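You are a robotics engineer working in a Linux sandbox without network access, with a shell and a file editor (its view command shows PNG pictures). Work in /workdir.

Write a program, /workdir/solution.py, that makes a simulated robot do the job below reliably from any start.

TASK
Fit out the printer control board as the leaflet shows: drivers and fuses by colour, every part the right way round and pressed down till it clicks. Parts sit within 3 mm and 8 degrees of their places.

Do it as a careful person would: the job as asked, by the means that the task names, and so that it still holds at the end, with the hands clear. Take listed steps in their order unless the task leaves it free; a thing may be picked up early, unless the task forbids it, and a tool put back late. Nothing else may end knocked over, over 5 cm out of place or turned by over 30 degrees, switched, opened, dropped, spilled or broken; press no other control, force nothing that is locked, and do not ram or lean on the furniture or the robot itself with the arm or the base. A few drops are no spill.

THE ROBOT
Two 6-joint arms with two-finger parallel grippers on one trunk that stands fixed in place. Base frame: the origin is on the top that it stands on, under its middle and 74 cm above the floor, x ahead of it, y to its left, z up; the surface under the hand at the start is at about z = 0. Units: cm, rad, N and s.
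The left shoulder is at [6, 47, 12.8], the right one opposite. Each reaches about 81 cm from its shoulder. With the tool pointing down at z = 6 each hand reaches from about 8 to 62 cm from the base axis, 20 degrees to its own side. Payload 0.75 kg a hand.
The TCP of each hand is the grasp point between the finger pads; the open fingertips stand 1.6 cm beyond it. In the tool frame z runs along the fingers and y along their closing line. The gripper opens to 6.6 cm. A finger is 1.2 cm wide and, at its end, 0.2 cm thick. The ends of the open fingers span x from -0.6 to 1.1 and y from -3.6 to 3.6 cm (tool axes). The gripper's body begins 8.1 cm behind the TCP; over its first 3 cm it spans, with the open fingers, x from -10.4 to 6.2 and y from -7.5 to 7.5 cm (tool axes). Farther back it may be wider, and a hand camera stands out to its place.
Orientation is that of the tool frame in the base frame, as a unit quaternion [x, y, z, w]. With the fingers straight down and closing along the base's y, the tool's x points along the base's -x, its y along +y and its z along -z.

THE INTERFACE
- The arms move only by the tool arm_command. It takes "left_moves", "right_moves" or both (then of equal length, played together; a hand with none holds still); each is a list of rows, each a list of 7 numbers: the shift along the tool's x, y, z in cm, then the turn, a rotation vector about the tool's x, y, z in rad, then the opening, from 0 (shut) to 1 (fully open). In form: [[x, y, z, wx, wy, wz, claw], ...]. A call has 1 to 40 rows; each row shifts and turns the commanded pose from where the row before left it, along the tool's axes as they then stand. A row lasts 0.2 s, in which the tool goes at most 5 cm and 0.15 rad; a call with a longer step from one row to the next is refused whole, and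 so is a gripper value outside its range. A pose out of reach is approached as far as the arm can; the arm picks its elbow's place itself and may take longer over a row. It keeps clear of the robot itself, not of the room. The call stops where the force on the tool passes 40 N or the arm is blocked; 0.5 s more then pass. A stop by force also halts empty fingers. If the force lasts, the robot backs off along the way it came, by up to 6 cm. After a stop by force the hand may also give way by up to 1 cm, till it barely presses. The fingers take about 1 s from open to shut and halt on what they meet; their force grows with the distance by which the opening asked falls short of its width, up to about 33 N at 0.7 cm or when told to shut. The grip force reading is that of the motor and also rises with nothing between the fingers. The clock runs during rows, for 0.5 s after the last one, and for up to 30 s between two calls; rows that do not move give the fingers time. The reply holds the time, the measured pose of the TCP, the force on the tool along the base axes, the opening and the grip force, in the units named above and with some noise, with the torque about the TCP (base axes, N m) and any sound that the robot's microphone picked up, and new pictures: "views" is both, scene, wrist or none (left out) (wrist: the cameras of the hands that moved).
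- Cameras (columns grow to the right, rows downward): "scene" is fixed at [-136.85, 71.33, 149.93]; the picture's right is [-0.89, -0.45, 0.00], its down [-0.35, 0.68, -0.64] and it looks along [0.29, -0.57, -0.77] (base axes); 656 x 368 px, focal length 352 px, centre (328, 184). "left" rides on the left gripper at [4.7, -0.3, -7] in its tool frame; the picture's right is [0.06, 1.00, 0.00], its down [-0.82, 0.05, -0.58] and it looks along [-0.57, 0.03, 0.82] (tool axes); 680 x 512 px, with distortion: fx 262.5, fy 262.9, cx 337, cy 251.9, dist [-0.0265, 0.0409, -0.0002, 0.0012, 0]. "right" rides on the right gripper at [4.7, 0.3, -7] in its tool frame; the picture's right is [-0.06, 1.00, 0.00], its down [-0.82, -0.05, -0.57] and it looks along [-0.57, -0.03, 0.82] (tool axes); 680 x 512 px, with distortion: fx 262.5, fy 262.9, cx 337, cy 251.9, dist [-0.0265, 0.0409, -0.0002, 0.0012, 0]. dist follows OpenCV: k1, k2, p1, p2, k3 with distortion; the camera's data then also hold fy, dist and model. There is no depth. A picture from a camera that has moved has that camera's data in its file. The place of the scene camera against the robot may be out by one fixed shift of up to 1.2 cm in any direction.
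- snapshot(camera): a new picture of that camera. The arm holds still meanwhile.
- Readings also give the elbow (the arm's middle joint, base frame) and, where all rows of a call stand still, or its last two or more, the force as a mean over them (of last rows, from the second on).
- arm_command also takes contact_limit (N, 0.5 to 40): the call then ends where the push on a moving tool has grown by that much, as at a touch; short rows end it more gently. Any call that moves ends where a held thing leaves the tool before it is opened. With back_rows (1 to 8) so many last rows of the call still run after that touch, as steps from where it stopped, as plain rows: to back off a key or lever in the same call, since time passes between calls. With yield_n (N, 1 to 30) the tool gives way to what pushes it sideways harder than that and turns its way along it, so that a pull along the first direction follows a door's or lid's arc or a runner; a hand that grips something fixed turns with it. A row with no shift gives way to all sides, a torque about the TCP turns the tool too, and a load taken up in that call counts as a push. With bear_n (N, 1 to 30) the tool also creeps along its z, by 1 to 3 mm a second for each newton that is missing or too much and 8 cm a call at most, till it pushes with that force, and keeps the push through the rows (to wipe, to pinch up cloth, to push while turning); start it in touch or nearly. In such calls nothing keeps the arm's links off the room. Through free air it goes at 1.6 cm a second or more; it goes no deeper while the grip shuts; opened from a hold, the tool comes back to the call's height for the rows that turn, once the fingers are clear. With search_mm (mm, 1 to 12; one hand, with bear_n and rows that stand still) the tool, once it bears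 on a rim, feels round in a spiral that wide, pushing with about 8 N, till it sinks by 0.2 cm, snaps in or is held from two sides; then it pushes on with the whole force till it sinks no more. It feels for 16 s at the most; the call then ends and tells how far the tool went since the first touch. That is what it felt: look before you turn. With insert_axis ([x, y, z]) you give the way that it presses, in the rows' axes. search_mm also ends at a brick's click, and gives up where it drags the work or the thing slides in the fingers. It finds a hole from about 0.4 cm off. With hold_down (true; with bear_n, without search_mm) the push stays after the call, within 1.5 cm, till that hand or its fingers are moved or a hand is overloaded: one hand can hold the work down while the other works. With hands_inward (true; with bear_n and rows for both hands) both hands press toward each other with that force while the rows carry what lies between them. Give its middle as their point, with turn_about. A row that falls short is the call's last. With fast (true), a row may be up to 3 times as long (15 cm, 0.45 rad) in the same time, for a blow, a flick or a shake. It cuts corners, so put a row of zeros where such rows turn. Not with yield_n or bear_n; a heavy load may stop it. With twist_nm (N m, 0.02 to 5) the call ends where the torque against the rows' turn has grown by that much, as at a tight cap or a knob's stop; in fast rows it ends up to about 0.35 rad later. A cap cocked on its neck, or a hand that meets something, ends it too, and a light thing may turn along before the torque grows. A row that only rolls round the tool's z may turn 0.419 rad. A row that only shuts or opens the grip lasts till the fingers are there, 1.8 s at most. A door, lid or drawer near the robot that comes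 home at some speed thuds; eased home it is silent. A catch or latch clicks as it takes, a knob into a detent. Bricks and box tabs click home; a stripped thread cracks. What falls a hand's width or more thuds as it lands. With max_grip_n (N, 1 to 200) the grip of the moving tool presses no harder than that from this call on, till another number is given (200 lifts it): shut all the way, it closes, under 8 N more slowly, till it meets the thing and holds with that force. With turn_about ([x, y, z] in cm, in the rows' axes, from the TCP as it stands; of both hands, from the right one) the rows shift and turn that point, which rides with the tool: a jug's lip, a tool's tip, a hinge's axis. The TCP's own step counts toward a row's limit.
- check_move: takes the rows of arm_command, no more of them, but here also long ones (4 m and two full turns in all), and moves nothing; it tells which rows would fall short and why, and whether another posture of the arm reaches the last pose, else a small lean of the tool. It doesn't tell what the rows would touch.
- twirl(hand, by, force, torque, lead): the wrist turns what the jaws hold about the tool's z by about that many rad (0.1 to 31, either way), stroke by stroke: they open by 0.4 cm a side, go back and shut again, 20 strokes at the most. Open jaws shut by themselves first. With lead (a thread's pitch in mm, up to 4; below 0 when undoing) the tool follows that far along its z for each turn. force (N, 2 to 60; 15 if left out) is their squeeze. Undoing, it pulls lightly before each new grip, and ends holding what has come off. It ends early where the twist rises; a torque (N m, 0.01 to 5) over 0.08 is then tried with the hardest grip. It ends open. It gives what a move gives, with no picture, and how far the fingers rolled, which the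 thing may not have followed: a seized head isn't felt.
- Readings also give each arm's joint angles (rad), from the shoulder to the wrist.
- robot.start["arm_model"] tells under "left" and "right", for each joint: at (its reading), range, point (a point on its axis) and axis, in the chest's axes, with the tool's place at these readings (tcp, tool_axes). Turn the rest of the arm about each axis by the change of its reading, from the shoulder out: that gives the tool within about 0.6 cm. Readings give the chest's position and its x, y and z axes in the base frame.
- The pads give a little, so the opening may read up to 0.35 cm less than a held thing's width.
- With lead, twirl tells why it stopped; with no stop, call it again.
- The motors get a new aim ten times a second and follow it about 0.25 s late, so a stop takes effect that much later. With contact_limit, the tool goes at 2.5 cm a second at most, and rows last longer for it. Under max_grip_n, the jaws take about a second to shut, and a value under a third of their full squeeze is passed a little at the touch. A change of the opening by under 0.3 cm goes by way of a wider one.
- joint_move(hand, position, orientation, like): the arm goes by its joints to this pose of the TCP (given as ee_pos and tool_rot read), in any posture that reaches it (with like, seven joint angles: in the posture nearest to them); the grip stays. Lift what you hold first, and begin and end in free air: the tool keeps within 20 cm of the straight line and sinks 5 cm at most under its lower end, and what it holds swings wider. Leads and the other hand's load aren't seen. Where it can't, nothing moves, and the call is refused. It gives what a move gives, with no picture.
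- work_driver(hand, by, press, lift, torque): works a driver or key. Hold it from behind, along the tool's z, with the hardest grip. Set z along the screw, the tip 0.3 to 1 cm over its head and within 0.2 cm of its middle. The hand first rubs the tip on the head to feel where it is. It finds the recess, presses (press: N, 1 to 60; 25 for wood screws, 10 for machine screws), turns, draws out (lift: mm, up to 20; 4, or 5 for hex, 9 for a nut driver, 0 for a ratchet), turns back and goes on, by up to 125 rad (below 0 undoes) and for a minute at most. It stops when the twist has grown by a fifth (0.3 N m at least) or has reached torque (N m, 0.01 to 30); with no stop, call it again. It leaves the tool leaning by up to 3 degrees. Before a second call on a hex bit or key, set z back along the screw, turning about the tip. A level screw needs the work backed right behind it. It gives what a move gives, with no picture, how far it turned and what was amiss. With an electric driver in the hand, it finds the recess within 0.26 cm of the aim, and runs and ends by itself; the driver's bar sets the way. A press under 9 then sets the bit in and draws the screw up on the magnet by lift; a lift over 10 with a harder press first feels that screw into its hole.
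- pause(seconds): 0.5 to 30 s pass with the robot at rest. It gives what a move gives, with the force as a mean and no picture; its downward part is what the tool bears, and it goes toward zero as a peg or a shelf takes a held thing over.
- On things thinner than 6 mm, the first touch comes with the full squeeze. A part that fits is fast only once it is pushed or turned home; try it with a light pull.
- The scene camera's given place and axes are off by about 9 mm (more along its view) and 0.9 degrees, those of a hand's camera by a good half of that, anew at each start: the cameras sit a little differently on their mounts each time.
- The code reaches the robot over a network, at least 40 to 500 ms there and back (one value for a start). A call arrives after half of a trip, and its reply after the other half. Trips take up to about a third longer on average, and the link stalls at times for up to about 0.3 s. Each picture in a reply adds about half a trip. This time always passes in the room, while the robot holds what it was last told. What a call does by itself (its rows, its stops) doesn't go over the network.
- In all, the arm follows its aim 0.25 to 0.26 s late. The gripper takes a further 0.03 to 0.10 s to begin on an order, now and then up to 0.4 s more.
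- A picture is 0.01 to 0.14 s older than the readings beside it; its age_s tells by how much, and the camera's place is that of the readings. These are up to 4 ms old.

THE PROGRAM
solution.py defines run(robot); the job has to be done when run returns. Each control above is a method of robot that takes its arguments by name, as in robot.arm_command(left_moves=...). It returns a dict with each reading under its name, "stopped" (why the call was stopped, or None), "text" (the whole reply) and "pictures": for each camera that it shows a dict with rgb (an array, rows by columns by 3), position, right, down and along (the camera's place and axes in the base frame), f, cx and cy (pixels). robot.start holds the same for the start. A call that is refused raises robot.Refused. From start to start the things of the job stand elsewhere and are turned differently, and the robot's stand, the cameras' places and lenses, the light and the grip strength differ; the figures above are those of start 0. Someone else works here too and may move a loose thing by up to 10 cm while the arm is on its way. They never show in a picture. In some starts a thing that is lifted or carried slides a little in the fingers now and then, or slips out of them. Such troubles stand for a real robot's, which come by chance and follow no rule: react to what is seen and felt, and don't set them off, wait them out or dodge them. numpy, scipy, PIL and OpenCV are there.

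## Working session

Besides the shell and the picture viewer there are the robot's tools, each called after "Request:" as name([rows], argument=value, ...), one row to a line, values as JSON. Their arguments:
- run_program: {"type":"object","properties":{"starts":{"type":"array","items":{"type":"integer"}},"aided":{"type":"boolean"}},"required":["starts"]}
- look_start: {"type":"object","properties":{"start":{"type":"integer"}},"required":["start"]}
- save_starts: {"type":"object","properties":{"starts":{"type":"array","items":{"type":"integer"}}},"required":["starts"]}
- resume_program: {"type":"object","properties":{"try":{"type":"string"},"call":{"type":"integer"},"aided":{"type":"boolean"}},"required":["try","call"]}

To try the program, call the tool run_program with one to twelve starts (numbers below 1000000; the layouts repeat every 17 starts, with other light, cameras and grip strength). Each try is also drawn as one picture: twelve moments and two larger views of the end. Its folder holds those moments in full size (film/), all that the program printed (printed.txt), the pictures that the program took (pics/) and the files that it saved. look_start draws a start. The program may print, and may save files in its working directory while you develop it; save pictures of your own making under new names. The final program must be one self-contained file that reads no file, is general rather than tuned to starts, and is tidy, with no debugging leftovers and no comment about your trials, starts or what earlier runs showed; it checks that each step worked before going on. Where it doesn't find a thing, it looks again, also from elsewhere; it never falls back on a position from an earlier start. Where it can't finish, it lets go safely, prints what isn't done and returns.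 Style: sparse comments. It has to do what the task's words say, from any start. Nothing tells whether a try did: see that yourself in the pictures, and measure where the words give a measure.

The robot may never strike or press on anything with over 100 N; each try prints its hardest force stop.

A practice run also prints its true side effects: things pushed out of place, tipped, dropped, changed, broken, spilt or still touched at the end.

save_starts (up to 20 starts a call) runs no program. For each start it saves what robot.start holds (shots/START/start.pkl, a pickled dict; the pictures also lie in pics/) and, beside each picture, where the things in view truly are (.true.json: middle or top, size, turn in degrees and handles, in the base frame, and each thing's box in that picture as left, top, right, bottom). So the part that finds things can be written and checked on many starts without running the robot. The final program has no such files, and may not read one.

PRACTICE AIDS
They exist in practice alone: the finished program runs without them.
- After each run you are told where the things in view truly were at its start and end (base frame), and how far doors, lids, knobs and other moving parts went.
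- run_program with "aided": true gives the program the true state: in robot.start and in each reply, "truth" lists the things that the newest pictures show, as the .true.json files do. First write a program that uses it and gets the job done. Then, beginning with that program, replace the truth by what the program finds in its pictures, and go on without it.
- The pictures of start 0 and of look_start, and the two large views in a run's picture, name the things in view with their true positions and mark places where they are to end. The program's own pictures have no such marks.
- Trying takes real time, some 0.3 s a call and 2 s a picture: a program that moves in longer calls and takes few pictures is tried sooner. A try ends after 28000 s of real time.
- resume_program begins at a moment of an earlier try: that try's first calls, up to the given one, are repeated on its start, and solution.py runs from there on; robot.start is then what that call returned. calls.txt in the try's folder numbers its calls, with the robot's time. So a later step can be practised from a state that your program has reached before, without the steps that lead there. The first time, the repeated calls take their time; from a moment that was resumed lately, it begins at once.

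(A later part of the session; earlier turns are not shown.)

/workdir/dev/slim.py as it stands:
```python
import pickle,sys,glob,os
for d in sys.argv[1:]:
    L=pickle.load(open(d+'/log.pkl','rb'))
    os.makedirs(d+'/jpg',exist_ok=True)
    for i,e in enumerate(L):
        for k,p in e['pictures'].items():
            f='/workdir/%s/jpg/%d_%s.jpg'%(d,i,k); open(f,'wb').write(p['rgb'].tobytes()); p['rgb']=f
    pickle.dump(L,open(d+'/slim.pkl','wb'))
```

```bash
cd /workdir; for d in runs/026*; do ./py dev/slim.py $d; done >/dev/null; ./py dev/summ.py 026; df -h . | tail -1; wc -l src/*.py
```

```text
== 026_start35 L 1
  26 pinkD        E2.9 slide3.6 g0 STOP TROUBLE(it is stuck) E2.9 slide3.7 g2
  62 purpleD      E3.7 plan2.8 g1 d0/-2 * p11 E3.1 OK
  83 redD         E2.9 plan3.8 g1 d1/-2 * p11 OK
 101 yellowD      E2.9 plan2.9 g1 d0/-1 * p11 E2.7 OK
 123 pinkD        E2.9 plan2.9 g2 d0/-1 p11 p17 p23 p29 E2.9 * p11 home E2.8 OK
 161 sink purpleD E2.9 plan2.1 g2 d0/-3 * p11 POP E3.7 plan2.0 g1 d0/-3 p11 p17 p23 p29 E3.7 p11 p17 p23 p29 home E2.9 plan2.7 g1 d0/-2 p11 p17 p23 p29 POP TROUBLE(not go in) E2.9 plan2.1 g1 d1/-2 * p11 OK
 270 redD         AGAIN E3.1 plan3.3 g1 POP STOP TROUBLE(left the tool;) E2.8 plan3.7 g2 d0/-1 * p11 OK AGAIN
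 308 sink purpleD E3.7 plan2.0 g1 d2/-5 d1/-3 p11 p17 p23 p29 E3.7 p11 p17 p23 p29 home E3.7 plan2.7 g0 d1/-3 p11 p17 p23 p29 TROUBLE(not go in)
 385 sink redD    E2.9 plan2.1 g2 d0/-3 * p11 OK
 409 sink yellowD E2.9 plan3.4 g2 d0/-3 p11 p17 * POP p23 d1/-4 p11 p17 p23 p29 TROUBLE(not go in) E2.9 plan2.2 g2 d0/-2 p11 p17 p23 p29 E3.7 p11 p17 p23 p29 home E3.7 plan2.3 g0 d1/-1 p11 p17 p23 p29 TROUBLE(not go in) E2.9 plan2.1 g1 d0/-5 d1/-3 p11 p17 p23 p29 E3.4 p11 p17 p23 p29 home E3.7 plan2.3 g0 d0/-3 p11 p17 p23 p29 E3.7 p11 p17 p23 p29 home
 601 sink pinkD   E2.9 plan2.1 g1 d1/-3 * p11 OK
 621 radio        E2.9 plan3.5 g1 d0/-2 * p11 OK
 643 brown fuse   E2.8 plan7.3 g2 d0/-4 p11 * p17 E3.1 OK
 669 red fuse     E2.9 plan6.9 g1 d1/-4 p11 * p17 E3.0 OK
 694 blue fuse    E2.9 plan6.7 g1 d0/-4 p11 * p17 E2.9 OK
 720 wide plug    E2.7 plan2.0 g1 d0/-6 p11 p17 * p23 OK
 743 narrow plug  E2.5 stage5.0 g3 E2.8 plan2.0 g3 d1/-6 p11 * p17 OK
 784 relay        E2.9 stage3.1 g2 E2.9 plan5.2 g1 d0/-5 p11 * p17 OK
 826 stick        E3.7 plan2.0 g2 d0/-11 d2/-13 d1/-11 TROUBLE(not go in) E2.9 plan2.0 g1 d2/-10 d1/-6 p11 * p17 OK
 903 card         E3.3 plan2.6 g2 d1/-10 p11 * p17 OK
final relay z3.0 T3; radio module z2.2 T2;
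== 026_start36 L 2
  25 blue fuse    E2.9 slide4.6 g2 STOP TROUBLE(it is stuck) E1.9 E2.2 E2.9 slide4.1 g1
 101 purpleD      E2.9 plan2.9 g1 d1/-1 * p11 OK
 121 redD         E2.9 plan3.0 g1 d0/-1 * p11 OK
 144 yellowD      E2.9 plan2.9 g2 d0/-2 * p11 OK
 165 pinkD        E3.7 plan3.1 g3 TROUBLE(grip was wrong) E3.7 plan3.1 g2 TROUBLE(grip was wrong) E3.7 plan3.8 g2 d1/-2 * p11 OK
 211 sink purpleD E2.9 plan2.1 g1 d0/-2 * p11 OK
 232 sink redD    E2.9 plan2.2 g2 d0/-1 * p11 OK
 254 sink yellowD E2.9 plan2.3 g1 d0/-4 * POP p11 d0/-4 p11 p17 p23 p29 E3.5 p11 p17 p23 p29 home E3.7 plan2.2 g2 d1/-3 p11 p17 p23 p29 E3.7 p11 p17 p23 p29 home E3.7 plan2.8 g1 POP d0/-3 * p11 OK AGAIN
 362 sink redD    E3.7 plan2.3 POP g2 POP d0/-4 d0/-1 * p11 OK
 389 pinkD        AGAIN E2.8 plan3.6 g0 POP STOP TROUBLE(left the tool;) E2.9 E2.9 plan4.5 g1 d1/-2 * p11 E3.0 OK AGAIN
 430 sink yellowD E3.7 plan2.8 g2 d1/-5 d0/-3 p11 p17 p23 p29 E3.7 p11 p17 p23 p29 home E3.7 plan3.1 g1 d0/-2 p11 p17 p23 p29
 501 sink pinkD   E2.9 plan2.4 g2 d1/-5 d0/-4 d0/-4 * p11 POP E3.7 plan2.2 g2 d2/-2 p11 p17 p23 p29 TROUBLE(not go in) E2.9 plan2.1 g1 d0/-5 d0/-4 d1/-3 p11 p17 p23 p29 E3.7 p11 p17 p23 p29 home E3.7 plan2.2 g1 d1/-5 d1/-4 d1/-4 TROUBLE(not go in) E2.9 plan2.1 g0 d0/-4 p11 p17 p23 p29 E3.7 p11 p17 p23 p29 home E3.7 plan2.2 g0 d0/-2 p11 p17 p23 p29
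 718 radio        E2.9 plan3.5 g1 d1/-4 p11 * p17 OK
 739 brown fuse   E2.4 plan7.5 g1 d1/-5 p11 * p17 OK
 760 red fuse     E2.9 plan6.8 g0 SLID TROUBLE(out of reach) POP E2.9 stage3.4 g2 STOP TROUBLE(left the tool;) E-0.3 E0.3 E0.1 E0.7 E0.0 TROUBLE(fuse not found) E2.9 stage3.4 g2 E2.9 plan7.8 g1 d1/-4 p11 * p17 E3.1 OK AGAIN
 880 sink redD    E3.7 plan2.8 g0 POP d1/-2 * p11 OK
 900 yellowD      AGAIN E0.6 E0.2 E0.5 E-1.7 E0.7 TROUBLE(driver not found) E-0.4 TROUBLE(driver not found) E-0.6 TROUBLE(driver not found)
 992 blue fuse    E2.9 stage5.5 g1 E2.9 plan6.6 g1 d1/-6 p11 * p17 E3.0 OK
1035 wide plug    E2.7 plan2.2 g1 d2/-6 p11 * p17 E2.7 OK
1058 narrow plug  E2.6 plan2.9 g1 d1/-4 p11 p17 * p23 E2.7 OK
1085 relay        E2.9 plan2.0 g3 d1/-4 p11 * p17 OK
1109 stick        E3.7 plan2.0 g1 d1/-11 d1/-11 d1/-8 p11 * p17 OK
1152 card         E3.2 plan2.6 g2 d0/-9 p11 * p17 OK
final wide plug z2.7 T2; radio module z2.2 T2; red fuse z2.5 T2;
== 026_start37 L 3
  26 purpleD      E2.9 plan2.9 g3 * d0/-1 p11 OK
  47 redD         E2.9 plan3.0 g1 * d1/-1 p11 OK
  66 yellowD      E2.9 plan3.9 g1 * d0/-1 p11 E2.7 OK
  90 pinkD        E2.9 plan3.3 g2 d0/-1 p11 p17 p23 p29 E2.7 * p11 home E2.9 OK
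 127 sink purpleD E2.9 plan2.1 g2 d0/-3 * p11 OK
 151 sink redD    E2.9 plan2.1 g1 d0/-2 * p11 OK
 173 sink yellowD E2.9 plan2.2 g2 d0/-3 * p11 OK
 196 sink pinkD   E2.9 plan2.2 g3 d2/-4 * p11 OK
 219 radio        E2.9 plan3.4 g1 d1/-2 p11 * p17 OK
 241 brown fuse   E2.9 stage3.5 g1 E2.9 plan6.8 g1 d2/-4 p11 * p17 OK
 279 red fuse     E2.9 stage4.7 g0 E2.9 plan6.6 g1 d1/-4 p11 * p17 E3.0 OK
 322 blue fuse    E2.9 stage3.4 g1 E2.9 plan6.6 g0 d0/-4 p11 * p17 E2.8 OK
 360 wide plug    E2.6 slide1.2 g2 E2.4 plan2.0 g2 d0/-5 p11 p17 * p23 OK
 404 narrow plug  E2.1 E2.1 E2.2 stage2.5 g1 E2.1 E2.2 E2.3 plan5.3 g0 d2/-6 p11 p17 * p23 OK
 450 relay        E2.9 plan2.0 g1 d1/-3 p11 p17 * p23 OK
 473 stick        E3.7 plan2.0 g3 d1/-10 p11 * p17 OK
 498 card         E3.0 plan2.7 g1 d0/-7 p11 * p17 OK
final radio module z2.3 T3; red fuse z2.4 T2;
== 026_start38 L 4
  26 purpleD      E2.9 plan2.9 g2 d0/-2 * p11 OK
  45 redD         E2.9 plan3.4 g1 d1/-4 * p11 OK
  65 yellowD      E2.9 plan3.0 g1 d1/-3 * p11 OK
  85 pinkD        E3.7 plan3.6 g0 d3/-2 p11 p17 p23 p29 E3.0 p11 p17 p23 p29 home E3.0 plan3.2 g0 d1/-2 * p11 E2.6 OK
 141 sink purpleD E2.9 plan2.1 g1 d0/-4 * POP p11 d0/-2 p11 p17 p23 p29 E3.6 p11 p17 p23 p29 home E3.7 plan2.0 g1 d0/-4 p11 p17 p23 p29 E3.6 p11 p17 p23 p29 home E3.7 plan2.8 g1 d1/-3 p11 p17 p23 p29 E3.6 p11 p17 p23 p29 home E3.7 plan2.8 g0 d0/-3 p11 p17 p23 p29 TROUBLE(not go in) E2.6 E2.9 plan2.0 g0 d1/-2 p11 p17 p23 p29
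 317 sink redD    E2.9 plan2.2 g2 d0/-3 * p11 E3.7 OK
 342 sink yellowD E2.9 plan2.2 g2 d0/-2 * p11 OK
 366 sink pinkD   E2.9 plan2.2 g0 d1/-3 * p11 OK
 385 radio        E2.9 plan3.7 g3 d1/-2 p11 * p17 OK
 406 brown fuse   E2.9 plan6.8 g3 d2/-5 p11 * p17 E3.0 OK
 432 red fuse     E2.6 E2.9 plan6.7 g0 d1/-4 p11 * p17 OK
 455 blue fuse    E2.9 plan6.6 g1 d2/-5 p11 * p17 OK
 478 wide plug    E2.6 plan2.1 g2 d1/-5 p11 p17 * p23 OK
 503 narrow plug  E2.6 plan2.0 g3 d1/-5 p11 * p17 OK
 527 relay        E2.9 plan2.1 g0 d1/-4 p11 * p17 OK
 548 stick        E3.7 plan2.0 g2 d1/-6 p11 * p17 OK
 572 card         E3.2 plan2.7 g1 d0/-7 p11 * p17 OK
final 
== 026_start39 L 5
  25 radio        E2.9 slide4.0 g1 STOP TROUBLE(it is stuck) E2.9 slide4.2 g1 STOP TROUBLE(it is stuck) E2.9 slide5.9 g1 STOP TROUBLE(it is stuck) E2.9 slide5.6 g0
 137 blue fuse    E1.9 E1.8 E2.6 slide4.1 g0
 176 relay        E2.9 slide2.0 g2
 205 purpleD      E2.9 plan2.9 g1 d1/-7 * d1/-5 p11 E3.2 OK
 237 redD         E2.9 plan3.8 g3 d1/-2 * p11 OK
 259 yellowD      E2.9 plan3.0 g1 d1/-1 * p11 E2.4 OK
 282 pinkD        E2.9 plan3.5 g1 d1/-2 * p11 E2.9 OK
 303 sink purpleD E2.9 plan2.3 g2 d1/-4 d1/-2 * p11 POP E3.4 plan2.0 g1 d1/-4 p11 p17 p23 p29 E3.6 p11 p17 p23 p29 home E3.7 plan2.7 g1 d1/-2 p11 p17 p23 p29 TROUBLE(not go in) E2.9 plan2.0 g2 d2/-2 p11 p17 p23 p29 E3.2 p11 p17 p23 p29 home E3.7 plan2.0 g1 d1/-4 p11 p17 p23 p29 E3.5 p11 p17 p23 p29 home
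 476 sink redD    E2.9 plan2.3 g1 d0/-2 * p11 E3.5 OK
 498 sink yellowD E2.9 plan2.3 g1 d1/-3 * p11 OK
 520 sink pinkD   E2.9 plan2.1 g2 d1/-4 * p11 OK
 542 radio        E2.9 plan3.4 g1 d1/-2 p11 * p17 OK
 563 brown fuse   E2.2 TROUBLE(fuse no grasp) E2.7 TROUBLE(fuse no grasp) E2.6 TROUBLE(fuse no grasp) E2.7 TROUBLE(fuse no grasp) E2.8 TROUBLE(fuse no grasp) E2.7 TROUBLE(fuse no grasp) E2.7 TROUBLE(fuse no grasp) E2.7 TROUBLE(fuse no grasp)
 587 red fuse     E-2.4 E-1.9 E2.9 plan6.9 g2 d1/-4 p11 * p17 OK
 622 blue fuse    E2.9 plan6.8 g3 d1/-5 p11 * p17 OK
 646 wide plug    E2.7 plan2.1 g1 d1/-5 p11 * p17 OK
 667 narrow plug  E2.6 plan2.0 g2 d1/-6 p11 * p17 OK
 690 relay        E2.8 plan2.0 g1 d1/-4 p11 * p17 OK
 714 stick        E3.7 plan2.0 g1 d1/-7 p11 * p17 OK
 735 card         E3.1 plan2.7 g2 d0/-8 p11 * p17 OK
final brown fuse z0.3 T90;
== 026_start40 L 6
  25 pinkD        E2.9
  28 purpleD      E2.9 plan2.9 g1 d0/-2 * p11 E2.6 OK
  52 redD         E2.9 plan2.9 g1 * d0/-1 p11 E2.8 OK
  74 yellowD      E2.9 plan4.0 g1 * d0/-1 p11 OK
  93 pinkD        E2.9 plan4.6 g3 d0/-2 p11 p17 p23 p29 E2.9 * p11 home E2.8 OK
 131 sink purpleD E2.9 plan2.1 g1 d1/-3 * p11 OK
 150 sink redD    E2.9 plan2.2 g1 d1/-4 d1/-2 * p11 OK
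 178 sink yellowD E-2.1 E-1.9 E-1.9 E2.9 plan2.1 g1 d1/-3 * POP p11 d0/-4 d4/-3 TROUBLE(not go in) E2.9 plan2.1 g2 d1/-4 d2/-3 p11 p17 p23 p29 E3.7 p11 p17 p23 p29 home E3.3 plan2.3 g0 d0/-2 p11 p17 p23 p29 E3.7 p11 p17 p23 p29 home E3.7 plan2.7 g1 d0/-2 p11 p17 p23 p29 E3.6 p11 p17 p23 p29 home E3.7 plan2.7 g1 d0/-3 p11 p17 p23 p29
 375 sink pinkD   E2.9 plan3.6 g4 d0/-2 * POP p11 d0/-2 p11 p17 p23 p29 E3.7 p11 p17 p23 p29 home E3.7 plan2.3 g2 d1/-2 p11 p17 p23 p29 E3.7 p11 p17 p23 p29 home E3.7 plan2.3 g3 d1/-5 d2/-3 p11 p17 p23 p29 E3.7 p11 p17 p23 p29 home E3.7 plan2.7 g2 d0/-2 p11 p17 p23 p29 E3.7 p11 p17 p23 p29 home
 547 radio        E2.6 plan4.4 g1 d0/-3 p11 * p17 E3.7 OK
 570 brown fuse   E2.9 stage3.8 g1 E2.9 plan6.6 g1 d0/-3 * p11 OK
 607 red fuse     E2.9 plan6.5 g2 d1/-3 p11 * p17 OK
 629 blue fuse    E2.7 plan6.3 g3 d3/-4 p11 * p17 OK
 653 wide plug    E2.6 plan2.0 g3 d1/-6 p11 p17 * p23 OK
 678 narrow plug  E2.6 plan2.1 g4 d1/-5 p11 * p17 OK
 701 relay        E2.9 plan2.0 g2 d1/-5 p11 p17 * p23 OK
 725 stick        E3.7 plan2.1 g1 d1/-9 p11 * p17 OK
 748 card         E2.9 plan3.3 g1 d1/-8 p11 p17 * p23 OK
final sink6 z3.2 T2;
== 026_start41 L 7
  25 blue fuse    E2.8 slide4.1 g2
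  59 purpleD      E3.7 plan2.9 g1 d1/-2 * p11 E3.2 OK
  80 redD         E2.9 plan3.6 g1 d0/-1 * p11 E3.2 OK
 102 yellowD      E2.9 plan2.9 g1 d1/-3 * p11 E2.7 OK
 124 pinkD        E2.9 plan3.7 g2 d1/-1 p11 p17 p23 p29 E3.2 * p11 home E2.9 OK
 162 sink purpleD E2.9 plan2.2 g1 d1/-2 * p11 OK
 184 sink redD    E2.9 plan2.3 g1 d0/-2 * p11 OK
 204 sink yellowD E2.9 plan2.1 g1 d0/-3 * p11 OK
 225 sink pinkD   E2.9 plan2.1 g2 d1/-4 d1/-4 * p11 OK
 254 radio        E2.9 plan3.4 g1 d1/-4 p11 p17 p23 p29 TROUBLE(not go in) E2.9 plan3.4 g1 d1/-4 p11 p17 p23 p29 TROUBLE(not go in) E2.9 plan3.9 g1 d2/-2 p11 * p17 OK
 335 brown fuse   E2.9 stage4.5 g2 E2.7 stage3.7 g2 E2.9 stage3.8 g5 TROUBLE(grip was wrong) E2.9 stage3.9 g1 E2.9 stage3.7 g1 E2.9 stage3.7 g1 E2.9 stage3.7 g0 E2.9 stage3.8 g6 STOP TROUBLE(left the tool;)
 464 red fuse     E2.9 stage3.4 g0 E2.9 plan6.9 g0 d1/-3 p11 * p17 OK
 500 blue fuse    E2.9 stage3.5 g1 E2.9 plan6.6 g1 d0/-4 p11 * p17 E2.9 OK
 540 wide plug    E2.6 plan2.1 g2 d1/-5 p11 p17 * p23 OK
 568 narrow plug  E2.6 plan2.0 g2 d1/-6 p11 * p17 OK
 592 relay        E2.9 plan2.0 g0 d1/-4 p11 * p17 OK
 614 stick        E3.7 plan2.0 g3 d1/-7 p11 p17 * p23 OK
 638 card         E2.7 plan2.6 g3 d0/-9 p11 * p17 OK
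final brown fuse z0.3 T90; radio module z2.2 T2;
== 026_start42 L 8
  25 brown fuse   E2.0 slide4.3 g1
  59 purpleD      E2.9 plan2.8 g2 d0/-2 p11 p17 p23 p29 E3.1 * p11 home E2.8 OK
  96 redD         E2.9 plan3.0 g1 d1/-1 * p11 OK
 118 yellowD      E2.9 plan2.9 g2 d0/-4 * p11 OK
 139 pinkD        E2.9 plan3.9 g0 STOP TROUBLE(left the tool;) E1.7 E2.4 stage6.3 g3 TROUBLE(grip was wrong) E2.5 stage6.7 g1 E2.3 plan6.9 g1 d0/-3 * p11 E2.9 OK
 211 sink purpleD E2.9 plan2.3 g1 d1/-1 * p11 OK
 232 sink redD    E2.9 plan2.2 g3 d0/-4 * POP p11 d4/-3 d0/-3 p11 p17 p23 p29 E3.3 p11 p17 p23 p29 home E3.7 plan2.3 g1 d1/-2 p11 p17 p23 p29 E2.9 plan2.6 g1 d1/-3 p11 p17 p23 p29 TROUBLE(not go in) E1.7 E2.9 plan2.2 g2 d1/-2 p11 p17 p23 p29 E3.7 p11 p17 p23 p29 home E3.7 plan2.3 g1 d0/-1 p11 p17 p23 p29 E3.0 p11 p17 p23 p29 home
 420 sink yellowD E2.9 plan2.2 g2 d1/-3 * p11 OK
 444 sink pinkD   E2.9 plan2.4 g1 d1/-2 * p11 OK
 466 radio        E2.9 plan3.4 TROUBLE(fingers met something) E2.8 plan3.5 g2 d1/-1 p11 * p17 E3.7 OK
 501 brown fuse   E2.9 plan8.3 g1 d0/-3 p11 * p17 E3.3 OK
 528 red fuse     E2.9 plan6.9 g1 d1/-4 p11 * p17 OK
 553 blue fuse    E2.8 stage3.4 g2 E2.9 plan6.8 g2 d2/-4 p11 * p17 OK
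 593 wide plug    E2.6 plan2.0 g1 d2/-5 p11 p17 * p23 OK
 613 narrow plug  E2.6 plan2.0 g2 d1/-6 p11 * p17 OK
 634 relay        E2.9 plan2.3 g3 d2/-5 p11 p17 p23 TROUBLE(not go in) E2.9 plan2.0 g1 d1/-4 p11 * p17 OK
 689 stick        E3.7 plan2.0 g1 d0/-7 p11 * p17 OK
 711 card         E2.9 plan2.6 g2 d1/-9 p11 * p17 E2.4 OK
final radio module z2.2 T2; red fuse z2.4 T2;
== 026_start43 L 9
  26 purpleD      E-1.7 E2.9 plan3.2 g1 d0/-1 * p11 OK
  51 redD         E2.9 plan3.0 g2 * d0/-3 p11 OK
  74 yellowD      E2.9 plan2.9 g1 d1/-4 * p11 E2.4 OK
  96 pinkD        E2.9 plan3.5 g1 d1/-2 * p11 E2.6 OK
 119 sink purpleD E2.9 plan2.2 g1 d1/-3 * p11 OK
 137 sink redD    E2.9 plan2.2 g2 d1/-2 * p11 OK
 158 sink yellowD E2.9 plan2.2 g1 d1/-3 * p11 OK
 181 sink pinkD   E2.9 plan2.4 g0 d1/-3 * p11 OK
 201 radio        E2.9 plan3.4 g1 d1/-2 p11 * p17 OK
 220 brown fuse   E2.9 stage4.3 g1 E2.9 plan6.7 g2 d1/-3 p11 * p17 OK
 259 red fuse     E2.9 stage3.5 g1 E2.9 plan6.7 g1 d1/-3 p11 * p17 OK
 300 blue fuse    E2.9 plan7.0 g3 d1/-3 * p11 E2.9 OK
 324 wide plug    E2.7 plan2.1 g1 d1/-6 p11 * p17 OK
 346 narrow plug  E2.6 plan2.0 g1 d1/-6 p11 * p17 OK
 367 relay        E2.9 plan2.0 g2 d1/-6 p11 * p17 OK
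 392 stick        E3.7 plan2.0 g1 d1/-7 p11 * p17 OK
 414 card         E3.0 plan2.6 g1 d0/-10 p11 * p17 OK
final radio module z2.2 T2; blue fuse z2.5 T2;
/dev/vda        252G  8.1G   74G  10% /
   179 src/a_geom.py
   164 src/b_models.py
   207 src/c_fit.py
   286 src/d_arm.py
    91 src/e_board.py
    83 src/f_space.py
   285 src/g_scene.py
   201 src/h_plan.py
   294 src/i_bench.py
   380 src/j_job.py
  2170 total
```

```bash
cd /workdir; cat src/j_job.py
```

```text
from i_bench import *

# ---------------------------------------------------------------- the job

# How far beside its seat a part is offered, try after try, along the camera's view.
OFFERS = (0, 0, 0, 0.2, -0.2)
TWIST = np.outer((0, 1, -1, 1, -1, 0), np.eye(6)[5])


class Fitter(Bench):
    def come_down(self, arm, hand, opening=None, views="wrist"):
        """Brings a hand to a pose, the last of the way straight from above."""
        above = arm.reach(raised(hand, 1), -0.02)
        self.go(arm, above, opening)
        arm.jump(above)
        if stopped := arm.follow(arm.line(hand, stride=0.5), views=views):
            raise Trouble(stopped)

    def rise(self, arm, height, views="none"):
        if stopped := arm.follow(arm.line(raised(arm.hand(), height), stride=1), views=views):
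            raise Trouble(stopped)

    def let_go(self, part, opening):
        """Opens the fingers while the hand still bears down a little, so that it pulls on no latch."""
        arm = self.working
        if part.held is not None and arm.width > part.grip - 0.15:
            part.pose = arm.hand() @ part.held
        part.held, arm.load = None, np.zeros((0, 3))
        arm.push(arm.joints, arm.hand()[:3, 3], -2 * Z)
        arm.send([], opening)

    def check_hold(self, part, stopped=None):
        part.pose = self.working.hand() @ part.held
        if stopped or abs(self.working.width - part.grip) > min(0.25, 0.6 * part.grip):
            raise Trouble(stopped or "it slipped out")

    def take_hold(self, part, plan):
        arm = plan.arm
        self.come_down(arm, raised(part.pose @ plan.grasp, 2), max(plan.wide, 2.8))
        view = arm.view()
        found = self.track(part, view, part.middle, np.eye(3), (0.15, 0.15, 0.04), (0.005, 0.005, 0.03))
        report("pre", part, found, [view], boxes=self.boxes(part))  # DEV
        if found.fit + found.agreement > 0.5 and norm(found.middle - part.middle) < 0.6:
            part.pose = found.pose
        elif part.trouble != "it has moved":
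            raise Trouble("it has moved")
        part.failed.append(plan.grasp)
        if plan.wide < 2.5:
            arm.send([], plan.wide)
        miss = arm.settle(part.pose @ plan.grasp, 0.07)
        if miss > 0.35:
            raise Trouble("the fingers met something")
        arm.relax(0)
        report("grip", part, miss=miss, width=arm.width - plan.width, off=gap(arm.hand(), part.pose @ plan.grasp)[:3] * 10)  # DEV
        width, widest = arm.width + 0.09, abs(plan.grasp[:3, 1]) @ part.kind.shape.size
        if max(plan.width - width, width - widest) > min(0.16, 0.4 * plan.width):
            arm.relax(min(arm.width + 0.6, OPEN))
            raise Trouble("the grip was wrong")
        ideal = inv(plan.grasp)
        part.held = nudge(ideal, gap(inv(arm.hand()) @ part.pose, ideal) * (1, 0, 1, 0, 1, 0))
        part.grip, arm.load = arm.width, carry(part.held, part.kind.shape.corners)

    def look_at_held(self, part, view):
        """Corrects how a part sits in the fingers: by little, unless it has clearly slid."""
        self.check_hold(part)
        hand = view.arm.hand()
        found = self.track(part, view, hand[:3, 3], hand[:3, :3], (0.06, 0.03, 0.04), 0.003)
        slid = self.track(part, view, hand[:3, 3], hand[:3, :3], (0.2, 0.03, 0.2), (0.003, 0.1, 0.003),
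                          ((0.3, 0, 0), (-0.3, 0, 0), (0.2, 0, 0.5)))
        report("held", part, found, [view], boxes=self.boxes(part), gain=slid.fit - found.fit, by=gap(inv(hand) @ slid.pose, part.held)[[0, 2, 4]] * (10, 10, 57))  # DEV
        part.pose = (slid if slid.fit > found.fit + 0.5 and slid.agreement > found.agreement else found).pose
        part.held = inv(hand) @ part.pose

    def pick(self, part, plan):
        self.take_hold(part, plan)
        self.rise(plan.arm, 2.5, "wrist")
        self.look_at_held(part, plan.arm.view())

    def put_down(self, part, goal, opening):
        arm = self.working
        self.come_down(arm, raised(goal, 0.6) @ inv(part.held), views="none")
        self.check_hold(part)
        arm.follow(arm.line(raised(goal, -0.1) @ inv(part.held), stride=0.3))
        self.let_go(part, opening)
        self.rise(arm, 3)
        part.failed.clear()

    def press(self, arm, point, way):
        """Presses down, harder and harder, till something is heard or stays stuck well short of the end of its way."""
        start = arm.hand()
        for force in (11, 17, 23, 29):
            before = arm.hand()[2, 3]
            joints = arm.reach(raised(start, before - start[2, 3]), -1)
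            stopped = arm.push(joints, point, -force * Z, np.outer((6, -6, 0), SHAKE) * (not arm.clicked))
            *aside, sunk = (start - arm.hand())[:3, 3]
            say("press", force, sunk * 10, np.array(aside) * 10, arm.force, arm.clicked, quiet=True)  # DEV
            blocked = force > 20 and way - sunk > 0.4 and before - arm.hand()[2, 3] < 0.06
            if stopped or arm.sound or blocked or norm(aside) > 0.35 or sunk > way + 0.4:
                break

    def insert(self, part, plan):
        arm, depth = plan.arm, part.kind.depth
        seat, goal = inv(self.board.pose) @ plan.goal, plan.goal

        def miss(height):
            return gap(frame(aside + height * Z) @ goal, arm.hand() @ part.held)[[0, 1, 2, 5]]

        def lower(height, shakes):
            self.check_hold(part, arm.guide(part.pose[:3, 3], np.minimum(miss(height), (1, 1, 0, 1)), shakes))
            return norm(miss(0)[:2]), -miss(0)[2]

        for _ in range(3):
            self.come_down(arm, raised(goal, depth + 0.9) @ inv(part.held))
            view, arm.sound = arm.view(), None
            self.look_at_held(part, view)
            goal = self.board_in(view) @ seat
            aside = OFFERS[part.offers % len(OFFERS)] * np.cross(arm.hand()[:3, 1], Z)
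            part.offers += 1
            report("hover", part, goal=goal, board=gap(goal, plan.goal)[:3] * 10)  # DEV
            for clearance in (0.65, 0.4, 0.25, 0.25):
                beside, above = lower(depth + clearance, (16, -13, 10, -7, 4, 0))
                report("poise", part, miss=miss(depth) * (10, 10, 10, 57))  # DEV
                if above < depth + (0.35 if beside < 0.06 else 0):
                    break
            if beside < 0.25 and not arm.sound:
                beside, above = lower(0.2 if part.base else depth - 0.7, (-5, 5, -5, 5, -5, 4, 0))
            report("down", part, miss=miss(0) * (10, 10, 10, 57))  # DEV
            if arm.clicked or not arm.sound and beside < 0.3 and above < max(depth - 0.08, 0.4):
                self.press(arm, goal[:3, 3], above)
                report("pressed", part, miss=miss(0) * (10, 10, 10, 57), click=arm.clicked)  # DEV
                if arm.clicked or not arm.sound and norm(miss(0)[:3]) < 0.25:
                    return
                if not arm.sound:
                    self.rise(arm, depth + 1)
                    break
            self.rise(arm, depth + 1)
        raise Trouble("it did not go in")

    def press_home(self, part):
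        """Presses on a part that stands in its seat, with the shut fingers."""
        top, space = part.pose @ frame(part.kind.shape.hi[2] * Z), self.space(part)
        hands = [top @ frame(R=facing(yaw * DEG, lean * DEG)) for yaw in range(45, 360, 90) for lean in (0, -15, 15)]
        cost, arm, hand = min(((strain(arm, hand), arm, hand) for arm in self.arms for hand in hands
                               if space.room(hand, hand_balls(0)) > 0.1), key=lambda option: option[0], default=(np.inf, 0, 0))
        if cost == np.inf:
            raise Trouble("no room to press")
        self.come_down(arm, raised(hand, 0.6), 0, "none")
        arm.sound = None
        for height in (0.3, -0.15):
            arm.guide(hand[:3, 3], gap(raised(hand, height), arm.hand())[[0, 1, 2, 5]], (-8, 6, -4, 0))
        self.press(arm, hand[:3, 3], 0.3)
        part.clicked = arm.clicked
        report("home", part, click=arm.clicked, off=gap(arm.hand(), hand)[:3] * 10)  # DEV
        self.rise(arm, 2)

    def stuck(self, part):
        foot = carry(inv(self.board.pose) @ part.pose, part.kind.shape.vertices[part.kind.shape.vertices[:, 2] < 0.01])
        return part.pose[2, 2] > 0.95 and foot[:, 2].max() < PCB - 0.35 and over_pcb(foot).any()

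    def slide_off(self, part):
        """Works a part whose legs are caught under the PCB to its edge, and puts it on the table."""
        board, kind = self.board.pose, part.kind
        top = kind.shape.hi[2] * Z
        part.pose = frame(carry(part.pose, top) - top, rot(heading(part.pose) * Z))
        fittings = Space([(inv(board) @ T, lo, hi, colour) for T, lo, hi, colour in self.boxes(part, PLATE, *CHIPS)[1:]
                          if norm(carry(T, np.add(lo, hi) / 2) - part.middle) < 14])
        plan = plan_slide(self.arms, kind, part.pose, board, self.space(part), fittings, part.failed)
        if plan.cost == np.inf:
            raise Trouble("no grasp")
        report("slide", part, plan=plan, steps=len(plan.way))  # DEV
        self.take_hold(part, plan)
        arm, force, passed = plan.arm, 5, 0
        way = [frame(arm.hand()[:3, 3] - plan.way[0][:3, 3]) @ hand for hand in plan.way]
        way += [frame((way[-1] - way[max(len(way) - 5, 0)])[:3, 3] * k / 3) @ way[-1] for k in range(1, 8)]
        for _ in range(90):
            hand = arm.hand()
            passed += np.argmin([norm(gap(each, hand) * (1, 1, 0, 0, 0, 0.5)) for each in way[passed:]])
            self.check_hold(part)
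            if passed >= len(plan.way) or not over_pcb(carry(inv(board) @ part.pose, kind.shape.vertices)).any():
                break
            ahead = (way[passed + 4] - hand)[:3, 3] * (1, 1, 0)
            pull = min(force, 25) * ahead / max(norm(ahead), 0.3)
            stopped = arm.push(arm.reach(way[passed + 1], -1), hand[:3, 3], pull, 0.14 * TWIST)
            moved = norm(gap(arm.hand(), hand) * (1, 1, 0, 0, 0, 1))
            say("drag", passed, force, moved, gap(arm.hand(), way[passed])[[0, 1, 2, 5]], arm.width, quiet=True)  # DEV
            force = max(force + 2 * int(moved < 0.15) - 2 * int(moved > 0.4), 3)
            if stopped or force > 35:
                raise Trouble("it is stuck")
        arm.relax()
        low = arm.hand()[2, 3]
        self.rise(arm, 1)
        if arm.hand()[2, 3] < low + 0.5:
            raise Trouble("it is stuck")
        self.rise(arm, 2)
        self.set_aside(part)

    def wedged_in(self, part):
        """The holders whose slots' walls an upright part touches without standing in one."""
        if part.pose[2, 2] < 0.95 or any(norm(gap(part.pose, slot)) < 0.7 for slot in self.slots(part.kind, part.middle)):
            return []
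        walls = {number: Space([(T, lo - Z, hi, colour) for T, lo, hi, colour in HOLDERS[number].placed(pose)[1:]])
                 for number, pose in self.holders.items()}
        points = carry(part.pose, part.kind.shape.vertices)
        return [number for number in walls if walls[number].distances(points).min() < (0.4 if part.failed else 0.1)]

    def pull_free(self, part, plan):
        """Pulls a part up while the other hand holds its holder down, and puts it on the table."""
        self.take_hold(part, plan)
        arm, helper, start, near = plan.arm, plan.helper, plan.arm.hand(), raised(plan.holding, 1.2)
        space = Space(self.boxes() + hand_boxes(start, arm.width))
        say("helper", (near[:3, 3] - part.middle), near[:3, 2], start[:3, 2])  # DEV
        helper.send([], 0)
        self.travel(helper, helper.reach(near @ BACK, -1), space, 0)
        try:
            helper.jump(helper.joints)
            if helper.settle(near, 0.2) > 0.6:
                raise Trouble("the fingers met something")
            for force in (8, 25):
                self.check_hold(part, helper.push(helper.reach(raised(plan.holding, 0.2), -1), near[:3, 3], -force * Z))
            for force in (6, 12, 18, 22, 25, 27, 29, 31, 33, 33):
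                joints = arm.reach(raised(start, arm.hand()[2, 3] - start[2, 3]), -1)
                self.check_hold(part, arm.push(joints, start[:3, 3], force * Z, 0.07 * TWIST))
                say("pull", force, gap(arm.hand(), start) * (10, 10, 10, 57, 57, 57), arm.width, arm.force, arm.reply[helper.side + "_ee_pos"], arm.reply[helper.side + "_force"], quiet=True)  # DEV
                if arm.hand()[2, 3] > start[2, 3] + 1:
                    break
            else:
                raise Trouble("it is stuck")
        finally:
            arm.relax()
            helper.relax()
            helper.follow(helper.line(near) + helper.line(near @ BACK, near))
            self.travel(helper, self.parked(helper), space, 0)
        self.rise(arm, 2)
        self.set_aside(part)

    def set_aside(self, part):
        """Puts a held part on the table, tilted as it is."""
        arm, space, options = self.working, self.space(part), []
        self.check_hold(part)
        for spot, yaw in itertools.product(self.free_spots(part), np.arange(-180, 180, 30) * DEG):
            R = rot(yaw * Z) @ part.pose[:3, :3]
            goal = frame(spot - (part.kind.shape.vertices @ R[2]).min() * Z, R)
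            hand = goal @ inv(part.held)
            options.append((strain(arm, hand) + 0.1 * abs(yaw) + squeeze(space, raised(hand, 0.2), arm.width)[0], goal))
        self.put_down(part, min(options, key=lambda option: option[0])[1], arm.width + 1.2)

    def off_seat(self, part, board):
        """How far a part is from its seat: sideways, upward, and turned."""
        seat = board @ part.seat
        shift = part.middle - carry(seat, part.kind.shape.middle)
        return np.array([norm(shift[:2]), abs(shift[2]), part.kind.turn_between(part.pose, seat)])

    def confirm(self, part, view):
        """Counts a part as fitted if a picture shows it in its seat."""
        board = self.board_in(view)
        part.pose = board @ inv(self.board.pose) @ part.pose
        found = self.track(part, view, part.pose[:3, 3], np.eye(3), (0.08, 0.08, 0.05), 0.04)
        report("check", part, found, [view], boxes=self.boxes(part), seat=board @ part.seat)  # DEV
        part.pose = found.pose
        if found.agreement > 0.6 and (self.off_seat(part, board) < (0.25, 0.2, 5 * DEG)).all():
            self.accept(part)

    def accept(self, part):
        part.fitted, part.pose = True, self.board.pose @ part.seat
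        self.board.features.pop(part.base or SOCKETS[part.name], None)
        if not part.base:
            self.board.features[part] = part.kind.shape.moved(part.seat)
        report("done", part)  # DEV

    def fit_again(self, latest):
        """Takes out and puts in the parts near which a latch was heard to open, till as many have shut again."""
        def unlatched():
            return sum(part.fitted for part in self.parts) - sum(arm.latches for arm in self.arms)

        places = np.array([place for arm in self.arms for place in arm.pops]).reshape(-1, 3)
        on_top = [part for part in self.parts if part.fitted and not any(each.fitted and each.base is part for each in self.parts)]
        on_top.sort(key=lambda part: norm(places - part.middle, axis=1).min(initial=99) + 5 * (part is latest))
        for part in on_top[:3]:
            if unlatched() > 0:
                say("AGAIN", part.name)  # DEV
                part.fitted, part.clicked, part.pressed = False, False, True
                self.board.features.pop(part, None)
                self.persist(part, self.advance, lambda: part.fitted)
        self.working.latches += unlatched()
        for arm in self.arms:
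            arm.pops.clear()

    def advance(self, part):
        """Does the next thing that brings a part nearer to being fitted."""
        self.find(part)
        off = self.off_seat(part, self.board.pose)
        if part.clicked and (off < (0.6, 0.35, 10 * DEG)).all():
            return self.accept(part)
        if not part.pressed and (off < (0.4, 0.6 * part.kind.depth + 0.1, 12 * DEG)).all():
            part.pressed = True
            return self.press_home(part)
        part.clicked = False
        if self.stuck(part):
            return self.slide_off(part)
        for number in self.wedged_in(part):
            plan = plan_pull(self.arms, part.kind, part.pose, HOLDERS[number], self.holders[number], self.boxes(part), part.failed)
            if plan.cost < np.inf:
                return self.pull_free(part, plan)
        seats, space = [self.board.pose @ part.seat @ turn for turn in part.kind.turns], self.space(part)
        lowest = carry(part.pose, part.kind.shape.vertices)[:, 2].min()
        start = raised(part.pose, -lowest * (lowest < 0.15))
        plan = min(plan_moves(self.arms, part.kind, start, seats, space, part.failed), key=COST)
        if plan.cost > 9:
            first, onward = plan_stopover(self.arms, part.kind, start, seats, space, self.free_spots(part), part.failed)
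            if first.cost < np.inf and (plan.cost == np.inf or max(first.cost, onward) < plan.cost - 1):
                report("stage", part, plan=first, onward=onward)  # DEV
                self.pick(part, first)
                return self.put_down(part, first.goal, first.loose)
        if plan.cost == np.inf:
            raise Trouble("no grasp")
        report("plan", part, plan=plan)  # DEV
        self.pick(part, plan)
        self.insert(part, plan)
        self.let_go(part, plan.loose)
        self.rise(plan.arm, 2.5, "wrist")
        part.clicked, part.pressed, part.pose = plan.arm.clicked, bool(plan.arm.sound), plan.goal
        if part.clicked:
            self.confirm(part, plan.arm.view())

    def recover(self, part):
        """Gets the hand empty and clear after a step has failed."""
        arm = self.working
        with contextlib.suppress(Trouble):
            if part.held is not None and not self.stuck(part) and not self.wedged_in(part):
                self.set_aside(part)
        if part.held is not None:
            part.pose = arm.hand() @ part.held
            self.let_go(part, min(part.grip + 0.6, OPEN))
            part.pose = raised(part.pose, min(2 - part.middle[2], 0))
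        with contextlib.suppress(Trouble):
            self.rise(arm, 2.5)

    def persist(self, part, step, done):
        for _ in range(14):
            try:
                if done() or part.searches > 3:
                    return
                if give_up(part): return  # DEV
                step(part)
            except Trouble as trouble:
                say("TROUBLE", part.name, str(trouble)[:60])  # DEV
                part.trouble = str(trouble)
                self.recover(part)

    def clear_away(self, part):
        self.find(part)
        if self.stuck(part):
            self.slide_off(part)
        else:
            part.cleared = True

    def work(self):
        self.take_stock(self.get_bearings())
        report("stock", self.parts)  # DEV
        for part in self.parts:
            self.persist(part, self.clear_away, lambda: part.cleared or part.pose is not None and (
                abs(carry(inv(self.board.pose), part.middle)[:2]) > (11.5, 7.7)).any())
        for part in self.parts:
            if not wanted(part): continue  # DEV
            if not part.base or part.base.fitted:
                self.persist(part, self.advance, lambda: part.fitted)
                self.fit_again(part)


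def run(robot):
    fitter = Fitter(robot)
    try:
        fitter.work()
        fitter.go(fitter.working, fitter.parked(fitter.working), OPEN)
    except Trouble as trouble:
        print("Stopped:", trouble)
    for part in fitter.parts:
        if not part.fitted:
            if part.trouble == "not reached": continue  # DEV
            print(f"Not fitted: the {part.name} ({part.trouble})")
```

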